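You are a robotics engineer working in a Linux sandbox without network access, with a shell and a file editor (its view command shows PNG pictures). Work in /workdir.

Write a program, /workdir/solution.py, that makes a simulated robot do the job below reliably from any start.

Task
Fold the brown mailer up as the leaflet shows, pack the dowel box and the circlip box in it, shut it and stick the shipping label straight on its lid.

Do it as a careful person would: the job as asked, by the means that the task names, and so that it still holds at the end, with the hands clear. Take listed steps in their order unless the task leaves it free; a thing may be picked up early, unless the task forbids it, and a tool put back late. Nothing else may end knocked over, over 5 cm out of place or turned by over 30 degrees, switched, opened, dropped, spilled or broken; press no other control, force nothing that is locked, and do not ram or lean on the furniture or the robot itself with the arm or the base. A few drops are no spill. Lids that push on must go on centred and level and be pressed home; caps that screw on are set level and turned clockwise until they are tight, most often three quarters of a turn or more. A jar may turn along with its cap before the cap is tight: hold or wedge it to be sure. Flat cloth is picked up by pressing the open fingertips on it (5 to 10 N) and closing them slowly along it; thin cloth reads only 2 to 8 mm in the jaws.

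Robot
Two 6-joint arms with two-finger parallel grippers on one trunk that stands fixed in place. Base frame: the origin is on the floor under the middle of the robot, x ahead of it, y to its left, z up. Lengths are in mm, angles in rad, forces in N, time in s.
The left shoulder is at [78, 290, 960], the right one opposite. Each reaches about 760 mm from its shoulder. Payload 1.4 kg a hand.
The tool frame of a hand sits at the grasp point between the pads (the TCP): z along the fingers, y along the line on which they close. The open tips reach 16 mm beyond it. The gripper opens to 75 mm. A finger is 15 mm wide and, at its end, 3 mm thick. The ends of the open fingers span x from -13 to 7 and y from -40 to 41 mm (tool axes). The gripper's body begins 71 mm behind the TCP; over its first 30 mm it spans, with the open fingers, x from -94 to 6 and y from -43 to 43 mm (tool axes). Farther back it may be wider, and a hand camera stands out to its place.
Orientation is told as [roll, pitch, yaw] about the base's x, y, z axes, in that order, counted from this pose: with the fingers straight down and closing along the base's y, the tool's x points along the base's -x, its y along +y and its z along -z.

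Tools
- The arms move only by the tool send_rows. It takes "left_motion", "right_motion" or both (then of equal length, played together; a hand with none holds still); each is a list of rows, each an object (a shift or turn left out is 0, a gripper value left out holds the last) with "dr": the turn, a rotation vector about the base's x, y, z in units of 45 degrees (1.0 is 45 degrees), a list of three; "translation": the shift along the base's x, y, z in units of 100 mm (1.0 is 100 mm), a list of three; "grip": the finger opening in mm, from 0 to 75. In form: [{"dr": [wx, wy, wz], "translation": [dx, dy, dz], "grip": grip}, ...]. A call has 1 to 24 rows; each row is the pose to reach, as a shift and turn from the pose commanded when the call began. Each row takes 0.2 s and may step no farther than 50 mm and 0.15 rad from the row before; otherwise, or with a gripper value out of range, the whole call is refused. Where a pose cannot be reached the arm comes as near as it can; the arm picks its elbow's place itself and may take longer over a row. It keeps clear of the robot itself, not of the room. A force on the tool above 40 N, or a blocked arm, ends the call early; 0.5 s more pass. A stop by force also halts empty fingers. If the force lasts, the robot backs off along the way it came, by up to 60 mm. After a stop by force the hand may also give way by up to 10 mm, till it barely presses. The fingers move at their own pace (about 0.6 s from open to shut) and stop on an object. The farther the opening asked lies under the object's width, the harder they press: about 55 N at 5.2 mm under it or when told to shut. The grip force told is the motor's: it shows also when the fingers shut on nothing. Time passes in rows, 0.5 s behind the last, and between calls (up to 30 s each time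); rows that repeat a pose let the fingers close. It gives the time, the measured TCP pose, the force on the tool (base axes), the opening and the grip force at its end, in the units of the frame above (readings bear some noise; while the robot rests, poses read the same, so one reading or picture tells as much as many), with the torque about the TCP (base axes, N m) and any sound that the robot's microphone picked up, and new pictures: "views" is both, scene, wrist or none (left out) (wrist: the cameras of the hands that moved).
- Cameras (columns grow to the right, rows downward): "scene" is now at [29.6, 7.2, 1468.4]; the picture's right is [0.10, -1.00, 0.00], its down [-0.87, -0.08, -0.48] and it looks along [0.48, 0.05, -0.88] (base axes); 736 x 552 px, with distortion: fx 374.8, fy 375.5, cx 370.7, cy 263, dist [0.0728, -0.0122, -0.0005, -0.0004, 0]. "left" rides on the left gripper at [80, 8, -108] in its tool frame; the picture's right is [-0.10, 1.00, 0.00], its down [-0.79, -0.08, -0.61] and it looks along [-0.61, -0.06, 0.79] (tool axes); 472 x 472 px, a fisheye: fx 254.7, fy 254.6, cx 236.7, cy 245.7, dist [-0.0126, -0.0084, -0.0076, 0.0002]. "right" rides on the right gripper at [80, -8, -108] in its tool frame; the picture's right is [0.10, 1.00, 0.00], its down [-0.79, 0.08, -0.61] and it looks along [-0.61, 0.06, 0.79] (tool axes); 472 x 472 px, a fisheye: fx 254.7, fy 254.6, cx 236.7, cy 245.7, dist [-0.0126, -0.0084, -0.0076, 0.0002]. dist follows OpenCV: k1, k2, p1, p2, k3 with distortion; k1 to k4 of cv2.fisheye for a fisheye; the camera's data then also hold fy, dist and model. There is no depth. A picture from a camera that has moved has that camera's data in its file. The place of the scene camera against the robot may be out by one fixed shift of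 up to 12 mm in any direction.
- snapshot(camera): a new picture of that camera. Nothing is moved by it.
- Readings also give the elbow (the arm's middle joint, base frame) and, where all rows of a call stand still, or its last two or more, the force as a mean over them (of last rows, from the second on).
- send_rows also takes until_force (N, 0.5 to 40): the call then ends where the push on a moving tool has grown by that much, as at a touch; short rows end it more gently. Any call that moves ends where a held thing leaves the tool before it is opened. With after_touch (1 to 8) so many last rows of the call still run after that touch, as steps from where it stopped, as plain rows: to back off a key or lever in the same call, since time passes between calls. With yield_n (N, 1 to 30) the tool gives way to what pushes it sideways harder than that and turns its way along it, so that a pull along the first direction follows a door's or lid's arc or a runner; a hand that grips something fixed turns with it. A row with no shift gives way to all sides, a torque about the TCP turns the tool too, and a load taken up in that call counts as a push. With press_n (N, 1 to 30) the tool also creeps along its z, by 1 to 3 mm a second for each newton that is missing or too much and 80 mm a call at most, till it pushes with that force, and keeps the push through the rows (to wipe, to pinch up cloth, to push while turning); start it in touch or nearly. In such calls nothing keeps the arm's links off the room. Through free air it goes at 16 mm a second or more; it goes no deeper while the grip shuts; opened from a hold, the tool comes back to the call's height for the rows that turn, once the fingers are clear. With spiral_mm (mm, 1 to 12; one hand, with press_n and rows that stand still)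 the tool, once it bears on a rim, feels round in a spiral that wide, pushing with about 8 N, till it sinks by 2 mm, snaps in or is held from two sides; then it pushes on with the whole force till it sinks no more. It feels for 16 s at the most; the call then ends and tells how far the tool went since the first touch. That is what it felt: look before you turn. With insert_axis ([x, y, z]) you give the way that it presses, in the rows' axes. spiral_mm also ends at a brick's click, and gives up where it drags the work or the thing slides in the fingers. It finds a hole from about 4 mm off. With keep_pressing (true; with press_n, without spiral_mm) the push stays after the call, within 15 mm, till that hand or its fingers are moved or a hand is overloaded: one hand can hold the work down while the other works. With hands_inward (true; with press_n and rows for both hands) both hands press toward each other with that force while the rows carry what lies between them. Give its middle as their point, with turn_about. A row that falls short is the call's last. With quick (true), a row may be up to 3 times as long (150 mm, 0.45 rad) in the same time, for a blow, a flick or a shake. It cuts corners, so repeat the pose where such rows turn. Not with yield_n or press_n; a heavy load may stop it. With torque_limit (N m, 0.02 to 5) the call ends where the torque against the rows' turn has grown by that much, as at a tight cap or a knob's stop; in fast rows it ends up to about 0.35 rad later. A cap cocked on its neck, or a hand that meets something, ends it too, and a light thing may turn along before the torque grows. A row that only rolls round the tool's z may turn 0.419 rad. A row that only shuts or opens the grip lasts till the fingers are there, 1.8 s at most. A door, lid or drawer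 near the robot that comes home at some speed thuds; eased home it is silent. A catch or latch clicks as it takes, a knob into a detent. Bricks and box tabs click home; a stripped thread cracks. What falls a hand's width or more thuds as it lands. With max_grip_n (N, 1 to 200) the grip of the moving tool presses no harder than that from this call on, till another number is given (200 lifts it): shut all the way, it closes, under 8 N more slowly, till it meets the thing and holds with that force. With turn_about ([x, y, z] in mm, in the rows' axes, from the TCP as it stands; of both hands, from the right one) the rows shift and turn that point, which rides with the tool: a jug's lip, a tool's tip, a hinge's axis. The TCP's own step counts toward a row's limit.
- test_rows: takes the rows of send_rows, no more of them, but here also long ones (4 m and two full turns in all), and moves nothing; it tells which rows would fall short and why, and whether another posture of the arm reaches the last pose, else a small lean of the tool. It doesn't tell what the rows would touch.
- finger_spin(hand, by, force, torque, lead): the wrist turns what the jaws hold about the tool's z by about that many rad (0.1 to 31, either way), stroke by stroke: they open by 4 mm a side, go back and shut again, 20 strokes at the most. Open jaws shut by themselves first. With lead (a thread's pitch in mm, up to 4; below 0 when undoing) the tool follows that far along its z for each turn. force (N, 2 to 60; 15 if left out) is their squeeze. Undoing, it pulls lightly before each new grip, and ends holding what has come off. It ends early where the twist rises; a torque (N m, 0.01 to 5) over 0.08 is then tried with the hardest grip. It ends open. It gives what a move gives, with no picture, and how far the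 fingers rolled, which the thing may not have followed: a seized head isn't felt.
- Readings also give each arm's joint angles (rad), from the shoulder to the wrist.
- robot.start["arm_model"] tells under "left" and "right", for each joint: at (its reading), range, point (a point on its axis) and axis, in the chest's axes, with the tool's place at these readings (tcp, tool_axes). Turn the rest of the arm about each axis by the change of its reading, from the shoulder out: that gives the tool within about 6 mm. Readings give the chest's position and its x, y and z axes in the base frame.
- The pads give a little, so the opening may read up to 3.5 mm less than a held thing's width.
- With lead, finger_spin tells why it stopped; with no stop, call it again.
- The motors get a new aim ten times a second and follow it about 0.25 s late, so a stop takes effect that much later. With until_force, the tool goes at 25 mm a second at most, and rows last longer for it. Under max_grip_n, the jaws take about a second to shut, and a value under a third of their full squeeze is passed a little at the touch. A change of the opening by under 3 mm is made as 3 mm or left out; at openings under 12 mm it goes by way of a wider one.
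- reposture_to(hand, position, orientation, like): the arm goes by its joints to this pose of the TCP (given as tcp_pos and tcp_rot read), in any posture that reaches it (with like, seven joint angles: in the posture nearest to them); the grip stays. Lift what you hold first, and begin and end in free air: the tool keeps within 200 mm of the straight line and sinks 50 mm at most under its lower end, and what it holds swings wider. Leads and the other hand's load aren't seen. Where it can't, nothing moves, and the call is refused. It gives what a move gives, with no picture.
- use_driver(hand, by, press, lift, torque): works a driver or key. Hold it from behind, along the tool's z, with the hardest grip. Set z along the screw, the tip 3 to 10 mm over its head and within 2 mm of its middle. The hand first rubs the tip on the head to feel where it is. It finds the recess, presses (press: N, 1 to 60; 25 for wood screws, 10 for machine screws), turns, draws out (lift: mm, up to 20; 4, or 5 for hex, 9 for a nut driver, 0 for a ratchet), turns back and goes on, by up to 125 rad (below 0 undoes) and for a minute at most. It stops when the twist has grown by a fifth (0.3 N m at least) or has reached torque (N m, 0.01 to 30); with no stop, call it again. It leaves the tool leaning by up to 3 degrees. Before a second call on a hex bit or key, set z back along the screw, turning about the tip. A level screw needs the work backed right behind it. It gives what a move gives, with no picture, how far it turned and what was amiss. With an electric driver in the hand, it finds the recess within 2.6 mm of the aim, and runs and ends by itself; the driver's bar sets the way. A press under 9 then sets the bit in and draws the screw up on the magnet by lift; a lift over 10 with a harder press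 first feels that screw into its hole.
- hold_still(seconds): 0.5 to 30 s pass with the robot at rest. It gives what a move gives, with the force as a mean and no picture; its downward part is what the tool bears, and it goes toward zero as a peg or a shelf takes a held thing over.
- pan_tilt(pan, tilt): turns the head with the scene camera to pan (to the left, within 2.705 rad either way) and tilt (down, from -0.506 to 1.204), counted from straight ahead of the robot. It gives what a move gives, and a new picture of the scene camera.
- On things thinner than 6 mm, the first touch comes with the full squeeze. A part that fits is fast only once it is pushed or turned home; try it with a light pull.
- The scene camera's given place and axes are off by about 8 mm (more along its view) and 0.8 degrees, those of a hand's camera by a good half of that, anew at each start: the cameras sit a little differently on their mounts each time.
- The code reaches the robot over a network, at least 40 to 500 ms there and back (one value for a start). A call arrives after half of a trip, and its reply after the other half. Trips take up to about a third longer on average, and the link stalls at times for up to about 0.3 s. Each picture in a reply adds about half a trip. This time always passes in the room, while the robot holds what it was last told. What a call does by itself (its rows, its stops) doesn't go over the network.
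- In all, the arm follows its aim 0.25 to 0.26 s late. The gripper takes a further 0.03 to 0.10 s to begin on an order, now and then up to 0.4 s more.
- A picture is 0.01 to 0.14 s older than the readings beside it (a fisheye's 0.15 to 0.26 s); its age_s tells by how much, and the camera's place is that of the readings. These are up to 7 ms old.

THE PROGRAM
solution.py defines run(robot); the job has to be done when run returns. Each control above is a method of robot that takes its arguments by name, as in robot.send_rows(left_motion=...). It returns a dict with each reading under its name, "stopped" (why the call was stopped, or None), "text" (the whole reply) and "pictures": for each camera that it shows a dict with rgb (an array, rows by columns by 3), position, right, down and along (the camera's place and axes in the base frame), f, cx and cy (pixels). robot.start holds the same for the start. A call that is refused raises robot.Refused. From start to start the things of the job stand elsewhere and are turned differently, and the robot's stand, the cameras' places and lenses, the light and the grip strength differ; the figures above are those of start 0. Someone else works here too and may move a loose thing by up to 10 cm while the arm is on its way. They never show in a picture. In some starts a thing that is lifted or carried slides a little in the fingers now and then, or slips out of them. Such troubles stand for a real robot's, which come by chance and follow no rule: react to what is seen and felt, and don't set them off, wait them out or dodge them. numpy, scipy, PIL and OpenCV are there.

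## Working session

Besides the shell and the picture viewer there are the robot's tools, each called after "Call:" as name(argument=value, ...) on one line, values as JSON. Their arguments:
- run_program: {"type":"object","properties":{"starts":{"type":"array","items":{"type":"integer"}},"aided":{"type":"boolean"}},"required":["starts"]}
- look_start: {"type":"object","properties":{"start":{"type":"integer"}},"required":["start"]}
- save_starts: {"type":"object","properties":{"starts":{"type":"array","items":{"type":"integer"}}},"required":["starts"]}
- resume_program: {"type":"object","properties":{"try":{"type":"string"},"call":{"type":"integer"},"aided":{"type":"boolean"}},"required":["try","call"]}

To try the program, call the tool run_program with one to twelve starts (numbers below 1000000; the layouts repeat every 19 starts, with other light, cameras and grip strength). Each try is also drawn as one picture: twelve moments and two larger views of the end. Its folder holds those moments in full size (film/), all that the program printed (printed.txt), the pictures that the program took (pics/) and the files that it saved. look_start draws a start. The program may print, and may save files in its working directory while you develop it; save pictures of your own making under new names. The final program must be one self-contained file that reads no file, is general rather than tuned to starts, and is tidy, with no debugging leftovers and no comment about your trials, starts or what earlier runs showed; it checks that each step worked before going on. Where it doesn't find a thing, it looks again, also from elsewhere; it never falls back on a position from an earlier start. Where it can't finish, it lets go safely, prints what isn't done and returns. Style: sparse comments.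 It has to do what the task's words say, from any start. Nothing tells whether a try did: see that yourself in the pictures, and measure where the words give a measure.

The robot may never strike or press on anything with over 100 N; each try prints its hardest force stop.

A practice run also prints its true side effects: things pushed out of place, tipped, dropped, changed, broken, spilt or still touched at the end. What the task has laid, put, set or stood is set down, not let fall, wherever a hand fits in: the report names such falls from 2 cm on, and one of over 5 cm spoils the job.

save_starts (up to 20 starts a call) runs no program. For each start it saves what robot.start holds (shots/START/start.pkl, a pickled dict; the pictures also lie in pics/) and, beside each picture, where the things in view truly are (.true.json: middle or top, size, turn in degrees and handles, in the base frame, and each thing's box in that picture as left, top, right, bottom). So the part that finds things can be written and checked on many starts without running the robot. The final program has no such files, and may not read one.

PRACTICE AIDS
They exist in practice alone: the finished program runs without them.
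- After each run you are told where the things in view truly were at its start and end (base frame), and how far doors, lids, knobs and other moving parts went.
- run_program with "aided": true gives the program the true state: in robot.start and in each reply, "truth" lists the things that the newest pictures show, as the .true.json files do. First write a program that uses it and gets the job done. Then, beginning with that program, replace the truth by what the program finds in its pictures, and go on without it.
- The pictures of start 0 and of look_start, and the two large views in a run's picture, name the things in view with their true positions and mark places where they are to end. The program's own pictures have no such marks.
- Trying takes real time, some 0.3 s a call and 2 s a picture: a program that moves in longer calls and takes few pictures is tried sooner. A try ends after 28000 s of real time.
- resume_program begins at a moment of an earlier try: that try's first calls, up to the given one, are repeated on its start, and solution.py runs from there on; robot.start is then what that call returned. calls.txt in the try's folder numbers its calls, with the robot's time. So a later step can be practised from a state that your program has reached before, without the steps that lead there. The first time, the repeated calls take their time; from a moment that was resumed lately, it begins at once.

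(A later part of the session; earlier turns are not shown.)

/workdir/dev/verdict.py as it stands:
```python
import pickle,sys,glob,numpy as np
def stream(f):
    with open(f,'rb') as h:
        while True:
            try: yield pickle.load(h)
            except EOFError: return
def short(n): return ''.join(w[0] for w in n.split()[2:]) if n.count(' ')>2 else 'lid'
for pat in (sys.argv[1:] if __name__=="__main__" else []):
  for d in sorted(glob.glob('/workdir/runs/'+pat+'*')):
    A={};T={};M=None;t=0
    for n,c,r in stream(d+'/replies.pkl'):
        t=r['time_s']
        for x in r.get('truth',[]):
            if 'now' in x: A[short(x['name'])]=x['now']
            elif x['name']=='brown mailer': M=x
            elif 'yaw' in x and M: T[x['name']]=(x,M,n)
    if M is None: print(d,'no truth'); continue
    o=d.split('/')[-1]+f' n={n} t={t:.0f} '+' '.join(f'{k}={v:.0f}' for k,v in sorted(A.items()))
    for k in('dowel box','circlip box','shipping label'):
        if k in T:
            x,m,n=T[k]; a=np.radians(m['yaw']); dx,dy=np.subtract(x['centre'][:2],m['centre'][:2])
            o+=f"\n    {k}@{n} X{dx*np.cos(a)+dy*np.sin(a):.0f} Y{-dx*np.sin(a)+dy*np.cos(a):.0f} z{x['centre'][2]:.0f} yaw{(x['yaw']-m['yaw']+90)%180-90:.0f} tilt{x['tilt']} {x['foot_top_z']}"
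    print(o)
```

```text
truly, at the start (base frame, mm): brown mailer middle [323.0, 43.0, 741.0], turned -91.0 degrees; dowel box middle [564.0, -256.0, 748.0], turned -102.0 degrees; brown mailer inside top [327.0, 42.0, 743.0], turned -91.0 degrees; circlip box middle [464.0, -216.0, 749.0], turned -3.0 degrees; shipping label middle [511.0, 326.0, 815.0], turned -60.0 degrees; brown mailer left outer wall middle [325.0, 162.0, 741.0], turned to -0.0 degrees (shut 90.0, open 0.0); brown mailer left wall top middle [326.0, 195.0, 741.0], turned to 0.0 degrees (shut 90.0, open 0.0); brown mailer left front ear middle [242.0, 153.0, 741.0], turned to -0.0 degrees (shut 90.0, open 0.0); brown mailer left back ear middle [408.0, 150.0, 741.0], turned to 0.0 degrees (shut 90.0, open 0.0); brown mailer front wall middle [239.0, 44.0, 741.0], turned to 0.0 degrees (shut 90.0, open 0.0); brown mailer left inner wall middle [326.0, 229.0, 741.0], turned to 0.0 degrees (shut 90.0, open 0.0); brown mailer back wall middle [408.0, 41.0, 741.0], turned to -0.0 degrees (shut 90.0, open 0.0); brown mailer left lid wing middle [493.0, 139.0, 741.0], turned to 0.0 degrees (shut 90.0, open 0.0); brown mailer lid middle [491.0, 40.0, 741.0], turned to -0.0 degrees (shut 90.0, open 0.0); brown mailer right outer wall middle [321.0, -76.0, 741.0], turned to -0.0 degrees (shut 90.0, open 0.0); brown mailer right front ear middle [238.0, -65.0, 741.0], turned to -0.0 degrees (shut 90.0, open 0.0)
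truly, at the end (base frame, mm): brown mailer middle [378.0, -15.0, 741.0], turned -89.0 degrees; dowel box middle [385.0, -41.0, 751.0], turned -180.0 degrees; brown mailer inside top [382.0, -15.0, 743.0], turned -89.0 degrees; shipping label middle [379.0, -34.0, 802.0], turned -90.0 degrees; lead boot middle [249.0, 545.0, 749.0], turned -90.0 degrees; lead boot middle [249.0, 600.0, 749.0], turned -90.0 degrees; ignition lead middle [400.0, 539.0, 745.0]; lead boot middle [249.0, 655.0, 749.0], turned -90.0 degrees; ignition lead middle [400.0, 594.0, 745.0]; ignition lead middle [400.0, 649.0, 745.0]; label feeder middle [548.0, 348.0, 777.0], turned -60.0 degrees; brown mailer right wall top middle [379.0, -100.0, 803.0], turned to 88.5 degrees (shut 90.0, open 0.0); lead boot middle [551.0, 545.0, 749.0], turned -90.0 degrees; brown mailer right front ear middle [348.0, -101.0, 771.0], turned to 89.5 degrees (shut 90.0, open 0.0); brown mailer right outer wall middle [379.0, -104.0, 772.0], turned to 89.5 degrees (shut 90.0, open 0.0); brown mailer right inner wall middle [379.0, -97.0, 773.0], turned to 90.8 degrees (shut 90.0, open 0.0)
truly, parts that move: brown mailer left outer wall turns from 90 (shut) to 0 (open) degrees: -0 at the start, -0 to 90.5 on the way, 89.6 at the end; brown mailer left wall top turns from 90 (shut) to 0 (open) degrees: 0 at the start, 0 to 98.9 on the way, 81.1 at the end; brown mailer left front ear turns from 90 (shut) to 0 (open) degrees: -0 at the start, -75.6 to 155.5 on the way, 89.5 at the end; brown mailer left back ear turns from 90 (shut) to 0 (open) degrees: 0 at the start, -27.4 to 152.6 on the way, 89.5 at the end; brown mailer front wall turns from 90 (shut) to 0 (open) degrees: 0 at the start, 0 to 160.3 on the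 way, 89.3 at the end; brown mailer left inner wall turns from 90 (shut) to 0 (open) degrees: 0 at the start, 0 to 113 on the way, 98.2 at the end; brown mailer back wall turns from 90 (shut) to 0 (open) degrees: -0 at the start, -0 to 148 on the way, 91.1 at the end; brown mailer left lid wing turns from 90 (shut) to 0 (open) degrees: 0 at the start, -1.5 to 172 on the way, 103.1 at the end
end

start 172: the program ran to its end; ended at 925 s after 393 calls; force stops 0; side effects: none; picture: runs/121_start172/film.png
truly, at the start (base frame, mm): brown mailer middle [459.0, 17.0, 741.0], turned 153.0 degrees; dowel box middle [549.0, -294.0, 748.0], turned 144.0 degrees; brown mailer inside top [457.0, 13.0, 743.0], turned 153.0 degrees; circlip box middle [353.0, -437.0, 749.0], turned -11.0 degrees; shipping label middle [518.0, 240.0, 815.0], turned -90.0 degrees; lead boot middle [299.0, 445.0, 749.0], turned -90.0 degrees; brown mailer tuck flap middle [349.0, -204.0, 741.0], turned to -0.0 degrees (shut 90.0, open 0.0); lead boot middle [299.0, 500.0, 749.0], turned -90.0 degrees; brown mailer lid middle [384.0, -133.0, 741.0], turned to -0.0 degrees (shut 90.0, open 0.0); lead boot middle [299.0, 555.0, 749.0], turned -90.0 degrees; brown mailer right lid wing middle [295.0, -89.0, 741.0], turned to 0.0 degrees (shut 90.0, open 0.0); brown mailer left lid wing middle [473.0, -178.0, 741.0], turned to 0.0 degrees (shut 90.0, open 0.0); brown mailer back wall middle [421.0, -59.0, 741.0], turned to -0.0 degrees (shut 90.0, open 0.0); ignition lead middle [450.0, 439.0, 745.0]; ignition lead middle [450.0, 494.0, 745.0]; brown mailer right back ear middle [325.0, -9.0, 741.0], turned to 0.0 degrees (shut 90.0, open 0.0)
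truly, at the end (base frame, mm): brown mailer middle [397.0, -20.0, 741.0], turned -88.0 degrees; brown mailer inside top [401.0, -20.0, 743.0], turned -88.0 degrees; shipping label middle [398.0, -39.0, 802.0], turned -88.0 degrees; lead boot middle [299.0, 445.0, 749.0], turned -90.0 degrees; lead boot middle [299.0, 500.0, 749.0], turned -90.0 degrees; lead boot middle [299.0, 555.0, 749.0], turned -90.0 degrees; ignition lead middle [450.0, 439.0, 745.0]; ignition lead middle [450.0, 494.0, 745.0]; ignition lead middle [450.0, 549.0, 745.0]; brown mailer right wall top middle [400.0, -106.0, 803.0], turned to 79.4 degrees (shut 90.0, open 0.0); brown mailer right front ear middle [370.0, -107.0, 771.0], turned to 89.5 degrees (shut 90.0, open 0.0); brown mailer right outer wall middle [401.0, -109.0, 772.0], turned to 89.6 degrees (shut 90.0, open 0.0); brown mailer right inner wall middle [400.0, -102.0, 774.0], turned to 99.8 degrees (shut 90.0, open 0.0); lead boot middle [601.0, 445.0, 749.0], turned -90.0 degrees; brown mailer right back ear middle [430.0, -104.0, 770.0], turned to 89.5 degrees (shut 90.0, open 0.0); lead boot middle [601.0, 500.0, 749.0], turned -90.0 degrees
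truly, parts that move: brown mailer tuck flap turns from 90 (shut) to 0 (open) degrees: -0 at the start, -0 to 115.5 on the way, 88.2 at the end; brown mailer lid turns from 90 (shut) to 0 (open) degrees: -0 at the start, -56.2 to 91.4 on the way, 91.4 at the end; brown mailer right lid wing turns from 90 (shut) to 0 (open) degrees: 0 at the start, -1.5 to 172 on the way, 101.7 at the end; brown mailer left lid wing turns from 90 (shut) to 0 (open) degrees: 0 at the start, -1.5 to 172 on the way, 103.1 at the end; brown mailer back wall turns from 90 (shut) to 0 (open) degrees: -0 at the start, -0.1 to 148.9 on the way, 91.1 at the end; brown mailer right back ear turns from 90 (shut) to 0 (open) degrees: 0 at the start, -29.3 to 134.9 on the way, 89.5 at the end; brown mailer right front ear turns from 90 (shut) to 0 (open) degrees: -0 at the start, -72.9 to 156.8 on the way, 89.5 at the end; brown mailer right inner wall turns from 90 (shut) to 0 (open) degrees: 0 at the start, 0 to 118.7 on the way, 99.8 at the end
end

start 173: the program ran to its end; ended at 827 s after 344 calls; force stops 0; side effects: none; picture: runs/121_start173/film.png
truly, at the start (base frame, mm): brown mailer middle [426.0, -30.0, 741.0], turned -83.0 degrees; dowel box middle [580.0, -194.0, 748.0], turned 133.0 degrees; brown mailer inside top [430.0, -30.0, 743.0], turned -83.0 degrees; circlip box middle [374.0, -335.0, 749.0], turned -161.0 degrees; shipping label middle [502.0, 404.0, 815.0], turned -96.0 degrees; brown mailer left front ear middle [329.0, 67.0, 741.0], turned to -0.0 degrees (shut 90.0, open 0.0); brown mailer left outer wall middle [410.0, 88.0, 741.0], turned to -0.0 degrees (shut 90.0, open 0.0); brown mailer left wall top middle [406.0, 121.0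, 741.0], turned to 0.0 degrees (shut 90.0, open 0.0); brown mailer left inner wall middle [401.0, 154.0, 741.0], turned to 0.0 degrees (shut 90.0, open 0.0); brown mailer front wall middle [342.0, -41.0, 741.0], turned to 0.0 degrees (shut 90.0, open 0.0); brown mailer right front ear middle [357.0, -149.0, 741.0], turned to -0.0 degrees (shut 90.0, open 0.0); brown mailer right wall top middle [446.0, -182.0, 741.0], turned to 0.0 degrees (shut 90.0, open 0.0); brown mailer right inner wall middle [450.0, -215.0, 741.0], turned to 0.0 degrees (shut 90.0, open 0.0); brown mailer right outer wall middle [441.0, -148.0, 741.0], turned to -0.0 degrees (shut 90.0, open 0.0); brown mailer left back ear middle [494.0, 88.0, 741.0], turned to 0.0 degrees (shut 90.0, open 0.0); brown mailer back wall middle [510.0, -19.0, 741.0], turned to -0.0 degrees (shut 90.0, open 0.0)
truly, at the end (base frame, mm): brown mailer middle [375.0, -12.0, 741.0], turned -91.0 degrees; brown mailer inside top [379.0, -12.0, 743.0], turned -91.0 degrees; shipping label middle [375.0, -31.0, 802.0], turned -91.0 degrees; lead boot middle [349.0, 545.0, 749.0], turned -90.0 degrees; lead boot middle [349.0, 600.0, 749.0], turned -90.0 degrees; lead boot middle [349.0, 655.0, 749.0], turned -90.0 degrees; ignition lead middle [500.0, 539.0, 745.0]; label feeder middle [545.0, 399.0, 777.0], turned -96.0 degrees; ignition lead middle [500.0, 594.0, 745.0]; brown mailer right wall top middle [373.0, -97.0, 803.0], turned to 87.2 degrees (shut 90.0, open 0.0); brown mailer right front ear middle [342.0, -96.0, 771.0], turned to 89.5 degrees (shut 90.0, open 0.0); brown mailer right outer wall middle [373.0, -100.0, 772.0], turned to 89.5 degrees (shut 90.0, open 0.0); ignition lead middle [500.0,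 649.0, 745.0]; brown mailer right inner wall middle [373.0, -93.0, 773.0], turned to 92.1 degrees (shut 90.0, open 0.0); brown mailer right lid wing middle [374.0, -84.0, 778.0], turned to 101.6 degrees (shut 90.0, open 0.0); brown mailer left wall top middle [376.0, 73.0, 802.0], turned to 91.9 degrees (shut 90.0, open 0.0)
truly, parts that move: brown mailer left front ear turns from 90 (shut) to 0 (open) degrees: -0 at the start, -74.6 to 154.6 on the way, 89.5 at the end; brown mailer left outer wall turns from 90 (shut) to 0 (open) degrees: -0 at the start, -0 to 90.4 on the way, 89.6 at the end; brown mailer left wall top turns from 90 (shut) to 0 (open) degrees: 0 at the start, 0 to 99.1 on the way, 91.9 at the end; brown mailer left inner wall turns from 90 (shut) to 0 (open) degrees: 0 at the start, -0.3 to 110.8 on the way, 87.4 at the end; brown mailer front wall turns from 90 (shut) to 0 (open) degrees: 0 at the start, 0 to 159.9 on the way, 89.3 at the end; brown mailer right front ear turns from 90 (shut) to 0 (open) degrees: -0 at the start, -74.6 to 151.8 on the way, 89.5 at the end; brown mailer right wall top turns from 90 (shut) to 0 (open) degrees: 0 at the start, 0 to 98.8 on the way, 87.2 at the end; brown mailer right inner wall turns from 90 (shut) to 0 (open) degrees: 0 at the start, -1.1 to 108 on the way, 92.1 at the end
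end

start 174: the program ran to its end; ended at 759 s after 365 calls; force stops 1, the hardest at 40 N; side effects: none; picture: runs/121_start174/film.png
truly, at the start (base frame, mm): brown mailer middle [405.0, -4.0, 741.0], turned 164.0 degrees; dowel box middle [577.0, -271.0, 748.0], turned -169.0 degrees; brown mailer inside top [404.0, -8.0, 743.0], turned 164.0 degrees; circlip box middle [307.0, -302.0, 749.0], turned 154.0 degrees; shipping label middle [455.0, 355.0, 815.0], turned -127.0 degrees; brown mailer tuck flap middle [336.0, -241.0, 741.0], turned to -0.0 degrees (shut 90.0, open 0.0); brown mailer lid middle [358.0, -165.0, 741.0], turned to -0.0 degrees (shut 90.0, open 0.0); brown mailer right lid wing middle [263.0, -137.0, 741.0], turned to 0.0 degrees (shut 90.0, open 0.0); brown mailer left lid wing middle [454.0, -192.0, 741.0], turned to 0.0 degrees (shut 90.0, open 0.0); brown mailer back wall middle [381.0, -85.0, 741.0], turned to -0.0 degrees (shut 90.0, open 0.0); brown mailer right wall top middle [258.0, 39.0, 741.0], turned to 0.0 degrees (shut 90.0, open 0.0); brown mailer right inner wall middle [226.0, 48.0, 741.0], turned to 0.0 degrees (shut 90.0, open 0.0); brown mailer right outer wall middle [290.0, 29.0, 741.0], turned to -0.0 degrees (shut 90.0, open 0.0); brown mailer right front ear middle [323.0, 106.0, 741.0], turned to -0.0 degrees (shut 90.0, open 0.0); brown mailer right back ear middle [277.0, -53.0, 741.0], turned to 0.0 degrees (shut 90.0, open 0.0); brown mailer left back ear middle [486.0, -114.0, 741.0], turned to 0.0 degrees (shut 90.0, open 0.0)
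truly, at the end (base frame, mm): brown mailer middle [407.0, -10.0, 741.0], turned -86.0 degrees; brown mailer inside top [411.0, -10.0, 743.0], turned -86.0 degrees; circlip box middle [417.0, 25.0, 752.0], turned -176.0 degrees; shipping label middle [415.0, -30.0, 802.0], turned -87.0 degrees; lead boot middle [249.0, 495.0, 749.0], turned -90.0 degrees; lead boot middle [249.0, 550.0, 749.0], turned -90.0 degrees; lead boot middle [249.0, 605.0, 749.0], turned -90.0 degrees; ignition lead middle [400.0, 489.0, 745.0]; ignition lead middle [400.0, 544.0, 745.0]; ignition lead middle [400.0, 599.0, 745.0]; label feeder middle [490.0, 329.0, 777.0], turned -127.0 degrees; lead boot middle [551.0, 495.0, 749.0], turned -90.0 degrees; lead boot middle [551.0, 550.0, 749.0], turned -90.0 degrees; brown mailer right wall top middle [413.0, -95.0, 803.0], turned to 79.7 degrees (shut 90.0, open 0.0); brown mailer right front ear middle [383.0, -97.0, 771.0], turned to 89.5 degrees (shut 90.0, open 0.0); lead boot middle [551.0, 605.0, 749.0], turned -90.0 degrees
truly, parts that move: brown mailer tuck flap turns from 90 (shut) to 0 (open) degrees: -0 at the start, -0 to 115.5 on the way, 88.1 at the end; brown mailer lid turns from 90 (shut) to 0 (open) degrees: -0 at the start, -55.9 to 91.5 on the way, 91.5 at the end; brown mailer right lid wing turns from 90 (shut) to 0 (open) degrees: 0 at the start, -1.4 to 172 on the way, 103.1 at the end; brown mailer left lid wing turns from 90 (shut) to 0 (open) degrees: 0 at the start, -1.5 to 172 on the way, 103.1 at the end; brown mailer back wall turns from 90 (shut) to 0 (open) degrees: -0 at the start, -0 to 149 on the way, 91.1 at the end; brown mailer right wall top turns from 90 (shut) to 0 (open) degrees: 0 at the start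, 0 to 99.1 on the way, 79.7 at the end; brown mailer right inner wall turns from 90 (shut) to 0 (open) degrees: 0 at the start, 0 to 103.2 on the way, 99.5 at the end; brown mailer right outer wall turns from 90 (shut) to 0 (open) degrees: -0 at the start, -0 to 90.4 on the way, 89.6 at the end
end

start 175: the program ran to its end; ended at 898 s after 369 calls; force stops 1, the hardest at 40 N; side effects: none; picture: runs/121_start175/film.png
truly, at the start (base frame, mm): brown mailer middle [354.0, -57.0, 741.0], turned -100.0 degrees; dowel box middle [518.0, -352.0, 748.0], turned -79.0 degrees; brown mailer inside top [358.0, -57.0, 743.0], turned -100.0 degrees; circlip box middle [320.0, -363.0, 749.0], turned -121.0 degrees; shipping label middle [444.0, 198.0, 815.0], turned -74.0 degrees; brown mailer front wall middle [271.0, -42.0, 741.0], turned to 0.0 degrees (shut 90.0, open 0.0); brown mailer left front ear middle [291.0, 65.0, 741.0], turned to -0.0 degrees (shut 90.0, open 0.0); brown mailer left outer wall middle [374.0, 60.0, 741.0], turned to -0.0 degrees (shut 90.0, open 0.0); brown mailer left wall top middle [380.0, 94.0, 741.0], turned to 0.0 degrees (shut 90.0, open 0.0); brown mailer right front ear middle [253.0, -149.0, 741.0], turned to -0.0 degrees (shut 90.0, open 0.0); brown mailer right inner wall middle [321.0, -240.0, 741.0], turned to 0.0 degrees (shut 90.0, open 0.0); brown mailer left inner wall middle [386.0, 127.0, 741.0], turned to 0.0 degrees (shut 90.0, open 0.0); brown mailer right wall top middle [327.0, -207.0, 741.0], turned to 0.0 degrees (shut 90.0, open 0.0); brown mailer back wall middle [437.0, -71.0, 741.0], turned to -0.0 degrees (shut 90.0, open 0.0); brown mailer left back ear middle [454.0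, 36.0, 741.0], turned to 0.0 degrees (shut 90.0, open 0.0); brown mailer right outer wall middle [333.0, -174.0, 741.0], turned to -0.0 degrees (shut 90.0, open 0.0)
truly, at the end (base frame, mm): brown mailer middle [369.0, -71.0, 741.0], turned -93.0 degrees; brown mailer inside top [373.0, -72.0, 743.0], turned -93.0 degrees; shipping label middle [368.0, -88.0, 802.0], turned -93.0 degrees; lead boot middle [249.0, 445.0, 749.0], turned -90.0 degrees; lead boot middle [249.0, 500.0, 749.0], turned -90.0 degrees; lead boot middle [249.0, 555.0, 749.0], turned -90.0 degrees; ignition lead middle [400.0, 439.0, 745.0]; ignition lead middle [400.0, 494.0, 745.0]; ignition lead middle [400.0, 549.0, 745.0]; brown mailer right wall top middle [364.0, -156.0, 803.0], turned to 82.4 degrees (shut 90.0, open 0.0); brown mailer right front ear middle [334.0, -155.0, 771.0], turned to 89.5 degrees (shut 90.0, open 0.0); brown mailer right outer wall middle [364.0, -160.0, 772.0], turned to 89.6 degrees (shut 90.0, open 0.0); brown mailer right inner wall middle [365.0, -153.0, 773.0], turned to 96.8 degrees (shut 90.0, open 0.0); brown mailer right back ear middle [394.0, -158.0, 770.0], turned to 89.5 degrees (shut 90.0, open 0.0); lead boot middle [551.0, 445.0, 749.0], turned -90.0 degrees; lead boot middle [551.0, 500.0, 749.0], turned -90.0 degrees
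truly, parts that move: brown mailer front wall turns from 90 (shut) to 0 (open) degrees: 0 at the start, 0 to 159.8 on the way, 89.3 at the end; brown mailer left front ear turns from 90 (shut) to 0 (open) degrees: -0 at the start, -74.2 to 152.9 on the way, 89.5 at the end; brown mailer left outer wall turns from 90 (shut) to 0 (open) degrees: -0 at the start, -0 to 90.5 on the way, 89.6 at the end; brown mailer left wall top turns from 90 (shut) to 0 (open) degrees: 0 at the start, 0 to 98.5 on the way, 84.6 at the end; brown mailer right front ear turns from 90 (shut) to 0 (open) degrees: -0 at the start, -74.2 to 156.6 on the way, 89.5 at the end; brown mailer right inner wall turns from 90 (shut) to 0 (open) degrees: 0 at the start, -1.6 to 110.4 on the way, 96.8 at the end; brown mailer left inner wall turns from 90 (shut) to 0 (open) degrees: 0 at the start, -0.2 to 110.3 on the way, 94.7 at the end; brown mailer right wall top turns from 90 (shut) to 0 (open) degrees: 0 at the start, 0 to 98.7 on the way, 82.4 at the end
end

start 176: the program ran to its end; ended at 1112 s after 445 calls; force stops 1, the hardest at 40 N; side effects: none; picture: runs/121_start176/film.png
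truly, at the start (base frame, mm): brown mailer middle [460.0, 105.0, 741.0], turned -105.0 degrees; dowel box middle [629.0, -118.0, 748.0], turned -35.0 degrees; brown mailer inside top [463.0, 104.0, 743.0], turned -105.0 degrees; circlip box middle [600.0, -224.0, 749.0], turned -100.0 degrees; shipping label middle [566.0, 466.0, 815.0], turned -122.0 degrees; brown mailer left front ear middle [408.0, 232.0, 741.0], turned to -0.0 degrees (shut 90.0, open 0.0); brown mailer front wall middle [378.0, 128.0, 741.0], turned to 0.0 degrees (shut 90.0, open 0.0); brown mailer left outer wall middle [491.0, 220.0, 741.0], turned to -0.0 degrees (shut 90.0, open 0.0); brown mailer left wall top middle [500.0, 253.0, 741.0], turned to 0.0 degrees (shut 90.0, open 0.0); brown mailer left inner wall middle [509.0, 285.0, 741.0], turned to 0.0 degrees (shut 90.0, open 0.0); brown mailer left back ear middle [568.0, 188.0, 741.0], turned to 0.0 degrees (shut 90.0, open 0.0); brown mailer right front ear middle [351.0, 22.0, 741.0], turned to -0.0 degrees (shut 90.0, open 0.0); brown mailer back wall middle [541.0, 83.0, 741.0], turned to -0.0 degrees (shut 90.0, open 0.0); brown mailer right outer wall middle [428.0, -10.0, 741.0], turned to -0.0 degrees (shut 90.0, open 0.0); brown mailer right wall top middle [419.0, -42.0, 741.0], turned to 0.0 degrees (shut 90.0, open 0.0); label feeder middle [603.0, 443.0, 777.0], turned -122.0 degrees
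truly, at the end (base frame, mm): brown mailer middle [414.0, -28.0, 741.0], turned -91.0 degrees; dowel box middle [420.0, -54.0, 751.0], turned -2.0 degrees; brown mailer inside top [418.0, -28.0, 743.0], turned -91.0 degrees; shipping label middle [415.0, -45.0, 802.0], turned -90.0 degrees; lead boot middle [399.0, 595.0, 749.0], turned -90.0 degrees; lead boot middle [399.0, 650.0, 749.0], turned -90.0 degrees; lead boot middle [399.0, 705.0, 749.0], turned -90.0 degrees; brown mailer right wall top middle [412.0, -113.0, 802.0], turned to 92.4 degrees (shut 90.0, open 0.0); brown mailer right front ear middle [381.0, -112.0, 771.0], turned to 89.5 degrees (shut 90.0, open 0.0); brown mailer right outer wall middle [412.0, -116.0, 772.0], turned to 89.6 degrees (shut 90.0, open 0.0); ignition lead middle [550.0, 589.0, 745.0]; brown mailer right inner wall middle [412.0, -109.0, 772.0], turned to 86.9 degrees (shut 90.0, open 0.0); label feeder middle [603.0, 443.0, 777.0], turned -122.0 degrees; brown mailer right lid wing middle [413.0, -100.0, 778.0], turned to 103.2 degrees (shut 90.0, open 0.0)
truly, parts that move: brown mailer left front ear turns from 90 (shut) to 0 (open) degrees: -0 at the start, -76.8 to 155.8 on the way, 89.5 at the end; brown mailer front wall turns from 90 (shut) to 0 (open) degrees: 0 at the start, -0.3 to 160.6 on the way, 89.3 at the end; brown mailer left outer wall turns from 90 (shut) to 0 (open) degrees: -0 at the start, -0 to 90.5 on the way, 89.6 at the end; brown mailer left wall top turns from 90 (shut) to 0 (open) degrees: 0 at the start, 0 to 97.1 on the way, 92.3 at the end; brown mailer left inner wall turns from 90 (shut) to 0 (open) degrees: 0 at the start, -2.4 to 110.6 on the way, 87 at the end; brown mailer left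 back ear turns from 90 (shut) to 0 (open) degrees: 0 at the start, -13.7 to 148 on the way, 89.5 at the end; brown mailer right front ear turns from 90 (shut) to 0 (open) degrees: -0 at the start, -76.8 to 156 on the way, 89.5 at the end; brown mailer back wall turns from 90 (shut) to 0 (open) degrees: -0 at the start, -0 to 142.7 on the way, 91.1 at the end
end

start 177: the program ran to its end; ended at 776 s after 360 calls; force stops 0; side effects: none; picture: runs/121_start177/film.png
truly, at the start (base frame, mm): brown mailer middle [277.0, 10.0, 741.0], turned -81.0 degrees; dowel box middle [508.0, -240.0, 748.0], turned 139.0 degrees; brown mailer inside top [281.0, 11.0, 743.0], turned -81.0 degrees; circlip box middle [401.0, -318.0, 749.0], turned 117.0 degrees; shipping label middle [383.0, 297.0, 815.0], turned -53.0 degrees; brown mailer right wall top middle [301.0, -140.0, 741.0], turned to 0.0 degrees (shut 90.0, open 0.0); brown mailer right outer wall middle [295.0, -107.0, 741.0], turned to -0.0 degrees (shut 90.0, open 0.0); brown mailer right inner wall middle [306.0, -173.0, 741.0], turned to 0.0 degrees (shut 90.0, open 0.0); brown mailer right back ear middle [376.0, -84.0, 741.0], turned to 0.0 degrees (shut 90.0, open 0.0); brown mailer right front ear middle [212.0, -110.0, 741.0], turned to -0.0 degrees (shut 90.0, open 0.0); brown mailer back wall middle [360.0, 24.0, 741.0], turned to -0.0 degrees (shut 90.0, open 0.0); brown mailer right lid wing middle [458.0, -61.0, 741.0], turned to 0.0 degrees (shut 90.0, open 0.0); brown mailer front wall middle [194.0, -3.0, 741.0], turned to -0.0 degrees (shut 90.0, open 0.0); brown mailer left outer wall middle [258.0, 128.0, 741.0], turned to -0.0 degrees (shut 90.0, open 0.0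); brown mailer left front ear middle [177.0, 105.0, 741.0], turned to -0.0 degrees (shut 90.0, open 0.0); brown mailer left wall top middle [253.0, 161.0, 741.0], turned to 0.0 degrees (shut 90.0, open 0.0)
truly, at the end (base frame, mm): brown mailer middle [379.0, -50.0, 741.0], turned -91.0 degrees; brown mailer inside top [383.0, -50.0, 743.0], turned -91.0 degrees; shipping label middle [386.0, -72.0, 802.0], turned -93.0 degrees; lead boot middle [249.0, 495.0, 749.0], turned -90.0 degrees; lead boot middle [249.0, 550.0, 749.0], turned -90.0 degrees; lead boot middle [249.0, 605.0, 749.0], turned -90.0 degrees; ignition lead middle [400.0, 489.0, 745.0]; label feeder middle [417.0, 323.0, 777.0], turned -53.0 degrees; ignition lead middle [400.0, 544.0, 745.0]; ignition lead middle [400.0, 599.0, 745.0]; brown mailer right wall top middle [378.0, -135.0, 802.0], turned to 91.9 degrees (shut 90.0, open 0.0); brown mailer right front ear middle [347.0, -134.0, 771.0], turned to 89.5 degrees (shut 90.0, open 0.0); brown mailer right outer wall middle [378.0, -138.0, 772.0], turned to 89.6 degrees (shut 90.0, open 0.0); brown mailer right inner wall middle [378.0, -131.0, 772.0], turned to 87.5 degrees (shut 90.0, open 0.0); brown mailer right lid wing middle [379.0, -122.0, 778.0], turned to 103.1 degrees (shut 90.0, open 0.0); lead boot middle [551.0, 495.0, 749.0], turned -90.0 degrees
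truly, parts that move: brown mailer right wall top turns from 90 (shut) to 0 (open) degrees: 0 at the start, 0 to 99 on the way, 91.9 at the end; brown mailer right outer wall turns from 90 (shut) to 0 (open) degrees: -0 at the start, -0 to 90.5 on the way, 89.6 at the end; brown mailer right inner wall turns from 90 (shut) to 0 (open) degrees: 0 at the start, -1.8 to 110.1 on the way, 87.5 at the end; brown mailer right back ear turns from 90 (shut) to 0 (open) degrees: 0 at the start, -28 to 139.4 on the way, 89.5 at the end; brown mailer right front ear turns from 90 (shut) to 0 (open) degrees: -0 at the start, -75.9 to 154.7 on the way, 89.5 at the end; brown mailer back wall turns from 90 (shut) to 0 (open) degrees: -0 at the start, -0 to 148.6 on the way, 91.1 at the end; brown mailer right lid wing turns from 90 (shut) to 0 (open) degrees: 0 at the start, -1.5 to 172 on the way, 103.1 at the end; brown mailer front wall turns from 90 (shut) to 0 (open) degrees: -0 at the start, -0 to 160.4 on the way, 89.4 at the end
end

start 178: the program ran to its end; ended at 793 s after 335 calls; force stops 0; side effects: none; picture: runs/121_start178/film.png
truly, at the start (base frame, mm): brown mailer middle [445.0, -102.0, 741.0], turned -71.0 degrees; dowel box middle [648.0, -342.0, 748.0], turned 105.0 degrees; brown mailer inside top [448.0, -100.0, 743.0], turned -71.0 degrees; circlip box middle [553.0, -357.0, 749.0], turned -104.0 degrees; shipping label middle [648.0, 209.0, 815.0], turned -105.0 degrees; brown mailer left front ear middle [330.0, -27.0, 741.0], turned to -0.0 degrees (shut 90.0, open 0.0); brown mailer left inner wall middle [383.0, 74.0, 741.0], turned to 0.0 degrees (shut 90.0, open 0.0); brown mailer left wall top middle [394.0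, 43.0, 741.0], turned to 0.0 degrees (shut 90.0, open 0.0); brown mailer left outer wall middle [405.0, 11.0, 741.0], turned to -0.0 degrees (shut 90.0, open 0.0); brown mailer front wall middle [365.0, -129.0, 741.0], turned to 0.0 degrees (shut 90.0, open 0.0); brown mailer left back ear middle [487.0, 28.0, 741.0], turned to 0.0 degrees (shut 90.0, open 0.0); brown mailer back wall middle [524.0, -74.0, 741.0], turned to -0.0 degrees (shut 90.0, open 0.0); brown mailer left lid wing middle [570.0, 47.0, 741.0], turned to 0.0 degrees (shut 90.0, open 0.0); brown mailer right front ear middle [402.0, -232.0, 741.0], turned to -0.0 degrees (shut 90.0, open 0.0); brown mailer right outer wall middle [484.0, -214.0, 741.0], turned to -0.0 degrees (shut 90.0, open 0.0); brown mailer lid middle [603.0, -46.0, 741.0], turned to -0.0 degrees (shut 90.0, open 0.0)
truly, at the end (base frame, mm): brown mailer middle [428.0, -11.0, 741.0], turned -90.0 degrees; brown mailer inside top [432.0, -11.0, 743.0], turned -90.0 degrees; shipping label middle [429.0, -31.0, 802.0], turned -90.0 degrees; lead boot middle [399.0, 495.0, 749.0], turned -90.0 degrees; lead boot middle [399.0, 550.0, 749.0], turned -90.0 degrees; lead boot middle [399.0, 605.0, 749.0], turned -90.0 degrees; ignition lead middle [550.0, 489.0, 745.0]; ignition lead middle [550.0, 544.0, 745.0]; brown mailer right wall top middle [428.0, -97.0, 803.0], turned to 84.0 degrees (shut 90.0, open 0.0); ignition lead middle [550.0, 599.0, 745.0]; brown mailer right front ear middle [398.0, -97.0, 771.0], turned to 89.5 degrees (shut 90.0, open 0.0); brown mailer right outer wall middle [428.0, -100.0, 772.0], turned to 89.6 degrees (shut 90.0, open 0.0)
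truly, parts that move: brown mailer left front ear turns from 90 (shut) to 0 (open) degrees: -0 at the start, -75.1 to 155.2 on the way, 89.5 at the end; brown mailer left inner wall turns from 90 (shut) to 0 (open) degrees: 0 at the start, -3.1 to 106.1 on the way, 97.2 at the end; brown mailer left wall top turns from 90 (shut) to 0 (open) degrees: 0 at the start, 0 to 96.9 on the way, 82.1 at the end; brown mailer left outer wall turns from 90 (shut) to 0 (open) degrees: -0 at the start, -0 to 90.4 on the way, 89.6 at the end; brown mailer front wall turns from 90 (shut) to 0 (open) degrees: 0 at the start, 0 to 160.1 on the way, 89.3 at the end; brown mailer left back ear turns from 90 (shut) to 0 (open) degrees: 0 at the start, -28.1 to 127.5 on the way, 89.5 at the end; brown mailer back wall turns from 90 (shut) to 0 (open) degrees: -0 at the start, -0 to 148.5 on the way, 91.1 at the end; brown mailer left lid wing turns from 90 (shut) to 0 (open) degrees: 0 at the start, -1.4 to 172 on the way, 103.1 at the end
end

start 179: the program ran to its end; ended at 826 s after 346 calls; force stops 1, the hardest at 40 N; side effects: none; picture: runs/121_start179/film.png
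truly, at the start (base frame, mm): brown mailer middle [363.0, -17.0, 741.0], turned -109.0 degrees; dowel box middle [456.0, -320.0, 748.0], turned 109.0 degrees; brown mailer inside top [366.0, -19.0, 743.0], turned -109.0 degrees; circlip box middle [302.0, -329.0, 749.0], turned -26.0 degrees; shipping label middle [492.0, 254.0, 815.0], turned -79.0 degrees; brown mailer front wall middle [283.0, 11.0, 741.0], turned to 0.0 degrees (shut 90.0, open 0.0); brown mailer left front ear middle [320.0, 113.0, 741.0], turned to -0.0 degrees (shut 90.0, open 0.0); brown mailer left outer wall middle [402.0, 95.0, 741.0], turned to -0.0 degrees (shut 90.0, open 0.0); brown mailer right front ear middle [248.0, -92.0, 741.0], turned to -0.0 degrees (shut 90.0, open 0.0); brown mailer right wall top middle [312.0, -162.0, 741.0], turned to 0.0 degrees (shut 90.0, open 0.0); brown mailer right inner wall middle [301.0, -193.0, 741.0], turned to 0.0 degrees (shut 90.0, open 0.0); brown mailer right outer wall middle [323.0, -130.0, 741.0], turned to -0.0 degrees (shut 90.0, open 0.0); brown mailer left wall top middle [413.0, 127.0, 741.0], turned to 0.0 degrees (shut 90.0, open 0.0); brown mailer right back ear middle [405.0, -147.0, 741.0], turned to 0.0 degrees (shut 90.0, open 0.0); brown mailer left inner wall middle [424.0, 158.0, 741.0], turned to 0.0 degrees (shut 90.0, open 0.0); brown mailer back wall middle [443.0, -45.0, 741.0], turned to -0.0 degrees (shut 90.0, open 0.0)
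truly, at the end (base frame, mm): brown mailer middle [379.0, -8.0, 741.0], turned -87.0 degrees; brown mailer inside top [383.0, -7.0, 743.0], turned -87.0 degrees; circlip box middle [391.0, 25.0, 752.0], turned 3.0 degrees; shipping label middle [383.0, -25.0, 802.0], turned -87.0 degrees; lead boot middle [249.0, 445.0, 749.0], turned -90.0 degrees; lead boot middle [249.0, 500.0, 749.0], turned -90.0 degrees; lead boot middle [249.0, 555.0, 749.0], turned -90.0 degrees; ignition lead middle [400.0, 439.0, 745.0]; ignition lead middle [400.0, 494.0, 745.0]; ignition lead middle [400.0, 549.0, 745.0]; lead boot middle [551.0, 445.0, 749.0], turned -90.0 degrees; lead boot middle [551.0, 500.0, 749.0], turned -90.0 degrees; brown mailer right wall top middle [384.0, -93.0, 802.0], turned to 92.7 degrees (shut 90.0, open 0.0); lead boot middle [551.0, 555.0, 749.0], turned -90.0 degrees; label feeder middle [534.0, 262.0, 777.0], turned -79.0 degrees; brown mailer right front ear middle [353.0, -94.0, 771.0], turned to 89.5 degrees (shut 90.0, open 0.0)
truly, parts that move: brown mailer front wall turns from 90 (shut) to 0 (open) degrees: 0 at the start, 0 to 160.2 on the way, 89.3 at the end; brown mailer left front ear turns from 90 (shut) to 0 (open) degrees: -0 at the start, -75.5 to 155.9 on the way, 89.5 at the end; brown mailer left outer wall turns from 90 (shut) to 0 (open) degrees: -0 at the start, -0 to 90.5 on the way, 89.5 at the end; brown mailer right front ear turns from 90 (shut) to 0 (open) degrees: -0 at the start, -75.5 to 155.4 on the way, 89.5 at the end; brown mailer right wall top turns from 90 (shut) to 0 (open) degrees: 0 at the start, 0 to 99.2 on the way, 92.7 at the end; brown mailer right inner wall turns from 90 (shut) to 0 (open) degrees: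 0 at the start, -0.1 to 106.9 on the way, 86.6 at the end; brown mailer right outer wall turns from 90 (shut) to 0 (open) degrees: -0 at the start, -0 to 90.4 on the way, 89.6 at the end; brown mailer left wall top turns from 90 (shut) to 0 (open) degrees: 0 at the start, 0 to 99 on the way, 90.4 at the end
end
```

```bash
cd /workdir; python dev/verdict.py 121 | cut -c1-170 ; grep -h -B1 "!! stopped.*force" runs/121_*/log.txt | grep -v "^--" | cut -c1-130; sed -n '/def raise_side/,/def first_side/p' src/i_job.py; grep -n "SEAT\|ROLL" src/g_paths.py
```

```text
121_start168 n=371 t=860 bw=91 fw=89 lbe=90 lfe=90 lid=91 liw=87 llw=103 low=90 lwt=92 rbe=90 rfe=90 riw=91 rlw=103 row=90 rwt=88 tf=88
    dowel box@325 X29 Y10 z751 yaw-90 tilt0 [743.0, 760.0]
    circlip box@325 X-32 Y14 z752 yaw-90 tilt0 [743.0, 761.0]
    shipping label@371 X20 Y1 z802 yaw1 tilt3 [800.0, 804.0]
121_start169 n=375 t=838 bw=91 fw=89 lbe=90 lfe=90 lid=92 liw=101 llw=103 low=90 lwt=79 rbe=90 rfe=90 riw=93 rlw=103 row=90 rwt=86 tf=88
    dowel box@328 X31 Y9 z751 yaw-90 tilt0 [743.0, 760.0]
    circlip box@375 X-30 Y10 z752 yaw-90 tilt0 [743.0, 761.0]
    shipping label@375 X21 Y4 z802 yaw-1 tilt2 [800.0, 804.0]
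121_start170 n=349 t=765 bw=91 fw=89 lbe=90 lfe=90 lid=91 liw=93 llw=103 low=90 lwt=86 rbe=90 rfe=90 riw=100 rlw=103 row=90 rwt=80 tf=88
    dowel box@303 X28 Y7 z751 yaw-90 tilt0 [743.0, 760.0]
    circlip box@303 X-34 Y12 z752 yaw-90 tilt0 [743.0, 761.0]
    shipping label@349 X20 Y0 z802 yaw0 tilt3 [800.0, 804.0]
121_start171 n=385 t=915 bw=91 fw=89 lbe=90 lfe=90 lid=91 liw=98 llw=103 low=90 lwt=81 rbe=90 rfe=90 riw=91 rlw=103 row=90 rwt=88 tf=88
    dowel box@385 X26 Y7 z751 yaw89 tilt0 [743.0, 760.0]
    circlip box@339 X-36 Y13 z752 yaw-90 tilt0 [743.0, 761.0]
    shipping label@385 X19 Y1 z802 yaw-1 tilt3 [800.0, 804.0]
121_start172 n=393 t=925 bw=91 fw=89 lbe=90 lfe=90 lid=91 liw=97 llw=103 low=90 lwt=82 rbe=90 rfe=90 riw=100 rlw=102 row=90 rwt=79 tf=88
    dowel box@346 X24 Y4 z751 yaw89 tilt0 [743.0, 760.0]
    circlip box@346 X-36 Y10 z752 yaw-90 tilt0 [743.0, 761.0]
    shipping label@393 X19 Y0 z802 yaw0 tilt3 [800.0, 804.0]
121_start173 n=344 t=826 bw=91 fw=89 lbe=90 lfe=90 lid=91 liw=87 llw=103 low=90 lwt=92 rbe=90 rfe=90 riw=92 rlw=102 row=90 rwt=87 tf=88
    dowel box@298 X26 Y9 z751 yaw89 tilt0 [743.0, 760.0]
    circlip box@298 X-34 Y14 z752 yaw-90 tilt0 [743.0, 761.0]
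    shipping label@344 X19 Y0 z802 yaw0 tilt3 [800.0, 804.0]
121_start174 n=365 t=759 bw=91 fw=89 lbe=90 lfe=90 lid=92 liw=96 llw=103 low=90 lwt=83 rbe=90 rfe=90 riw=100 rlw=103 row=90 rwt=80 tf=88
    dowel box@315 X26 Y9 z751 yaw-90 tilt0 [743.0, 760.0]
    circlip box@365 X-34 Y12 z752 yaw-90 tilt0 [743.0, 761.0]
    shipping label@365 X21 Y7 z802 yaw-1 tilt3 [800.0, 804.0]
121_start175 n=369 t=897 bw=91 fw=89 lbe=90 lfe=90 lid=92 liw=95 llw=103 low=90 lwt=85 rbe=90 rfe=90 riw=97 rlw=103 row=90 rwt=82 tf=88
    dowel box@323 X31 Y9 z751 yaw-90 tilt0 [743.0, 760.0]
    circlip box@323 X-34 Y9 z752 yaw-90 tilt0 [743.0, 761.0]
    shipping label@369 X17 Y-0 z802 yaw0 tilt2 [800.0, 804.0]
121_start176 n=445 t=1112 bw=91 fw=89 lbe=90 lfe=90 lid=91 liw=87 llw=103 low=90 lwt=92 rbe=90 rfe=90 riw=87 rlw=103 row=90 rwt=92 tf=88
    dowel box@445 X26 Y6 z751 yaw89 tilt0 [743.0, 760.0]
    circlip box@399 X-36 Y9 z752 yaw-90 tilt0 [743.0, 761.0]
    shipping label@445 X17 Y1 z802 yaw1 tilt3 [800.0, 804.0]
121_start177 n=360 t=776 bw=91 fw=89 lbe=90 lfe=90 lid=92 liw=98 llw=103 low=90 lwt=81 rbe=90 rfe=90 riw=88 rlw=103 row=90 rwt=92 tf=88
    dowel box@313 X26 Y8 z751 yaw89 tilt0 [743.0, 760.0]
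    circlip box@313 X-35 Y12 z752 yaw89 tilt0 [743.0, 761.0]
    shipping label@360 X22 Y7 z802 yaw-2 tilt3 [800.0, 804.0]
121_start178 n=335 t=793 bw=91 fw=89 lbe=90 lfe=90 lid=91 liw=97 llw=103 low=90 lwt=82 rbe=90 rfe=90 riw=95 rlw=95 row=90 rwt=84 tf=88
    dowel box@288 X29 Y8 z751 yaw89 tilt0 [743.0, 760.0]
    circlip box@288 X-34 Y8 z752 yaw89 tilt0 [743.0, 761.0]
    shipping label@335 X20 Y1 z802 yaw0 tilt3 [800.0, 804.0]
121_start179 n=346 t=826 bw=91 fw=89 lbe=90 lfe=90 lid=92 liw=89 llw=103 low=90 lwt=90 rbe=90 rfe=90 riw=87 rlw=102 row=90 rwt=93 tf=88
    dowel box@300 X30 Y9 z751 yaw-90 tilt0 [743.0, 760.0]
    circlip box@346 X-32 Y14 z752 yaw-90 tilt0 [743.0, 761.0]
    shipping label@346 X17 Y3 z802 yaw0 tilt3 [800.0, 804.0]
185 first_side/latch_side/seat_side L[-87.  22.   7.] lag[ 0.  8. 12.] f[-2. -3. 18.] g14.0 M390,7,-100 liw=104 lwt=70 lfe=92
186 !! stopped in row 2 (left hand): the force on the tool passed its limit at 40 N (the readings are from after the stop); the co
236 second_side/latch_side/seat_side L[-87.  22.   7.] lag[ 1.  6. 15.] f[-3. -6. 20.] g14.0 M393,-26,-92 liw=103 lwt=70 lfe=93 lb
237 !! stopped in row 2 (left hand): the force on the tool passed its limit at 40 N (the readings are from after the stop); the co
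212 second_side/latch_side/seat_side L[-87.  22.   7.] lag[ 4.  5. 13.] f[-2. -3. 19.] g13.6 M394,-41,-90 lbe=93 lfe=93 lwt=70 liw
213 !! stopped in row 2 (left hand): the force on the tool passed its limit at 40 N (the readings are from after the stop); the co
221 second_side/latch_side/seat_side R[87. 22.  7.] lag[-5.  5. 13.] f[ 0. -3. 18.] g13.4 M405,2,-91 riw=104 rwt=70 rbe=92
222 !! stopped in row 2 (right hand): the force on the tool passed its limit at 40 N (the readings are from after the stop); the c
237 second_side/latch_side/seat_side R[87. 22.  7.] lag[-1.  5. 16.] f[ 3. -6. 22.] g14.2 M418,-6,-91 rfe=93 riw=102 rwt=71 rbe=93
238 !! stopped in row 2 (right hand): the force on the tool passed its limit at 40 N (the readings are from after the stop); the c
197 second_side/latch_side/seat_side L[-87.  22.   7.] lag[ 3.  3. 15.] f[-2. -5. 19.] g14.1 M369,-94,-91 lfe=93 lwt=70 liw=104 lb
198 !! stopped in row 2 (left hand): the force on the tool passed its limit at 40 N (the readings are from after the stop); the co
    def raise_side(self, side):
        for _ in range(4):
            if self.hook(side, SIDE_HOOK):
                self.move(side, CURL, wait=1)
                if self.pinch(side, [PINCH_SIDE]):
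                    self.move(side, RAISE_SIDE, wait=1)
                    for higher in (12, 24):        # pinched near its edge, the wall is still bent at the knee
                        if self.lag(side, RAISE_SIDE[-1])[0] > 8:
                            self.move(side, [RAISE_SIDE[-1].but(higher * UP)], wait=1)
                    self.move(side, LEAVE_SIDE + BEHIND_SIDE[:1])
                    self.fold(side_folds(side, 44, 8, 5))
                    self.look({'back': 5, 'lid': 5})
                    return
            self.rest(side)
            self.look()
        raise Unfinished('a side wall could not be lifted')

    def roll_side(self, side):
        """Tells whether the inner wall went down inside. One that has sprung out again is bent already."""
        bent = self.mailer.folds['inner', side] > 30
        self.move(side, BEHIND_SIDE + (ROLL_AGAIN if bent else ROLL_OVER), wait=1)
        for path in (ROLL_DOWN[:2], ROLL_DOWN[2:]):
            self.move(side, [way.but(force=-3 * bent * OUT) for way in path], wait=1)
            if self.lag(side, path[-1])[::2].max() > 13:
                self.move(side, [ROLL_OVER[-1].but(35 * UP, force=TCP, pace=20)])
                return False
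        return True

    def seat_side(self, side):
        """Tells whether the tabs clicked."""
        clicks, held = self.body.clicks, np.sign(self.pinches[-side].point[1])
        squeeze, jammed = SQUEEZE_SIDE + seating(), False
        again = [rocking(8 * held), seating(3 * held), rocking(8 * held), squeeze]
        for path in [SWING_SIDE + seating(), seating(), *again * 3]:
            with suppress(Stopped):
                self.move(side, squeeze if jammed else path)
            high = self.lag(side, path[-1])[2]
            if self.body.clicks > clicks or high > 30 or self.body.gap(side) > 18:
                break
            jammed = high > 10 and not jammed
        self.move(side, OFF_SIDE)
        return self.body.clicks > clicks

    def latch_side(self, side):
        locked = {**side_folds(side), **ear_folds(90, [side])}
        states = [locked] + [side_folds(side, 50, top, inner) for top, inner in ((10, 10), (35, 40), (48, 65))]
        for tried in range(4):
            self.renew_hold(-side)
            if tried:
                self.look({'back': 5, 'lid': 5}, choices=states)
            stands = self.mailer.folds['outer', side] > 75
            self.travel(side, OFF_SIDE[-1] if stands else BEHIND_SIDE[0], 95)
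            if stands:
                self.move(side, OFF_SIDE[2:3])
            clicked = (stands or self.roll_side(side)) and self.seat_side(side)
            self.rest(side)
            self.fold({'back': 91, 'lid': -27})
            self.look({'back': 5, 'lid': 5}, choices=states)
            if clicked and self.mailer.folds['outer', side] > 75:
                return self.fold({**locked, 'front': 89, 'back': 91, 'lid': -27})
        raise Unfinished('an inner wall did not lock')

    def first_side(self):
205:ROLL_OVER = [rolling(x, z, bank, opening, force * aside(angle), pace=pace)
209:ROLL_DOWN = [rolling(x, z, bank, opening, y=y, pitch=pitch, pace=7) for x, z, bank, opening, y, pitch in (
211:ROLL_AGAIN = [Way((x, -10, z), banked(bank), pad(opening, -1), opening, -force * OUT, 10)
```

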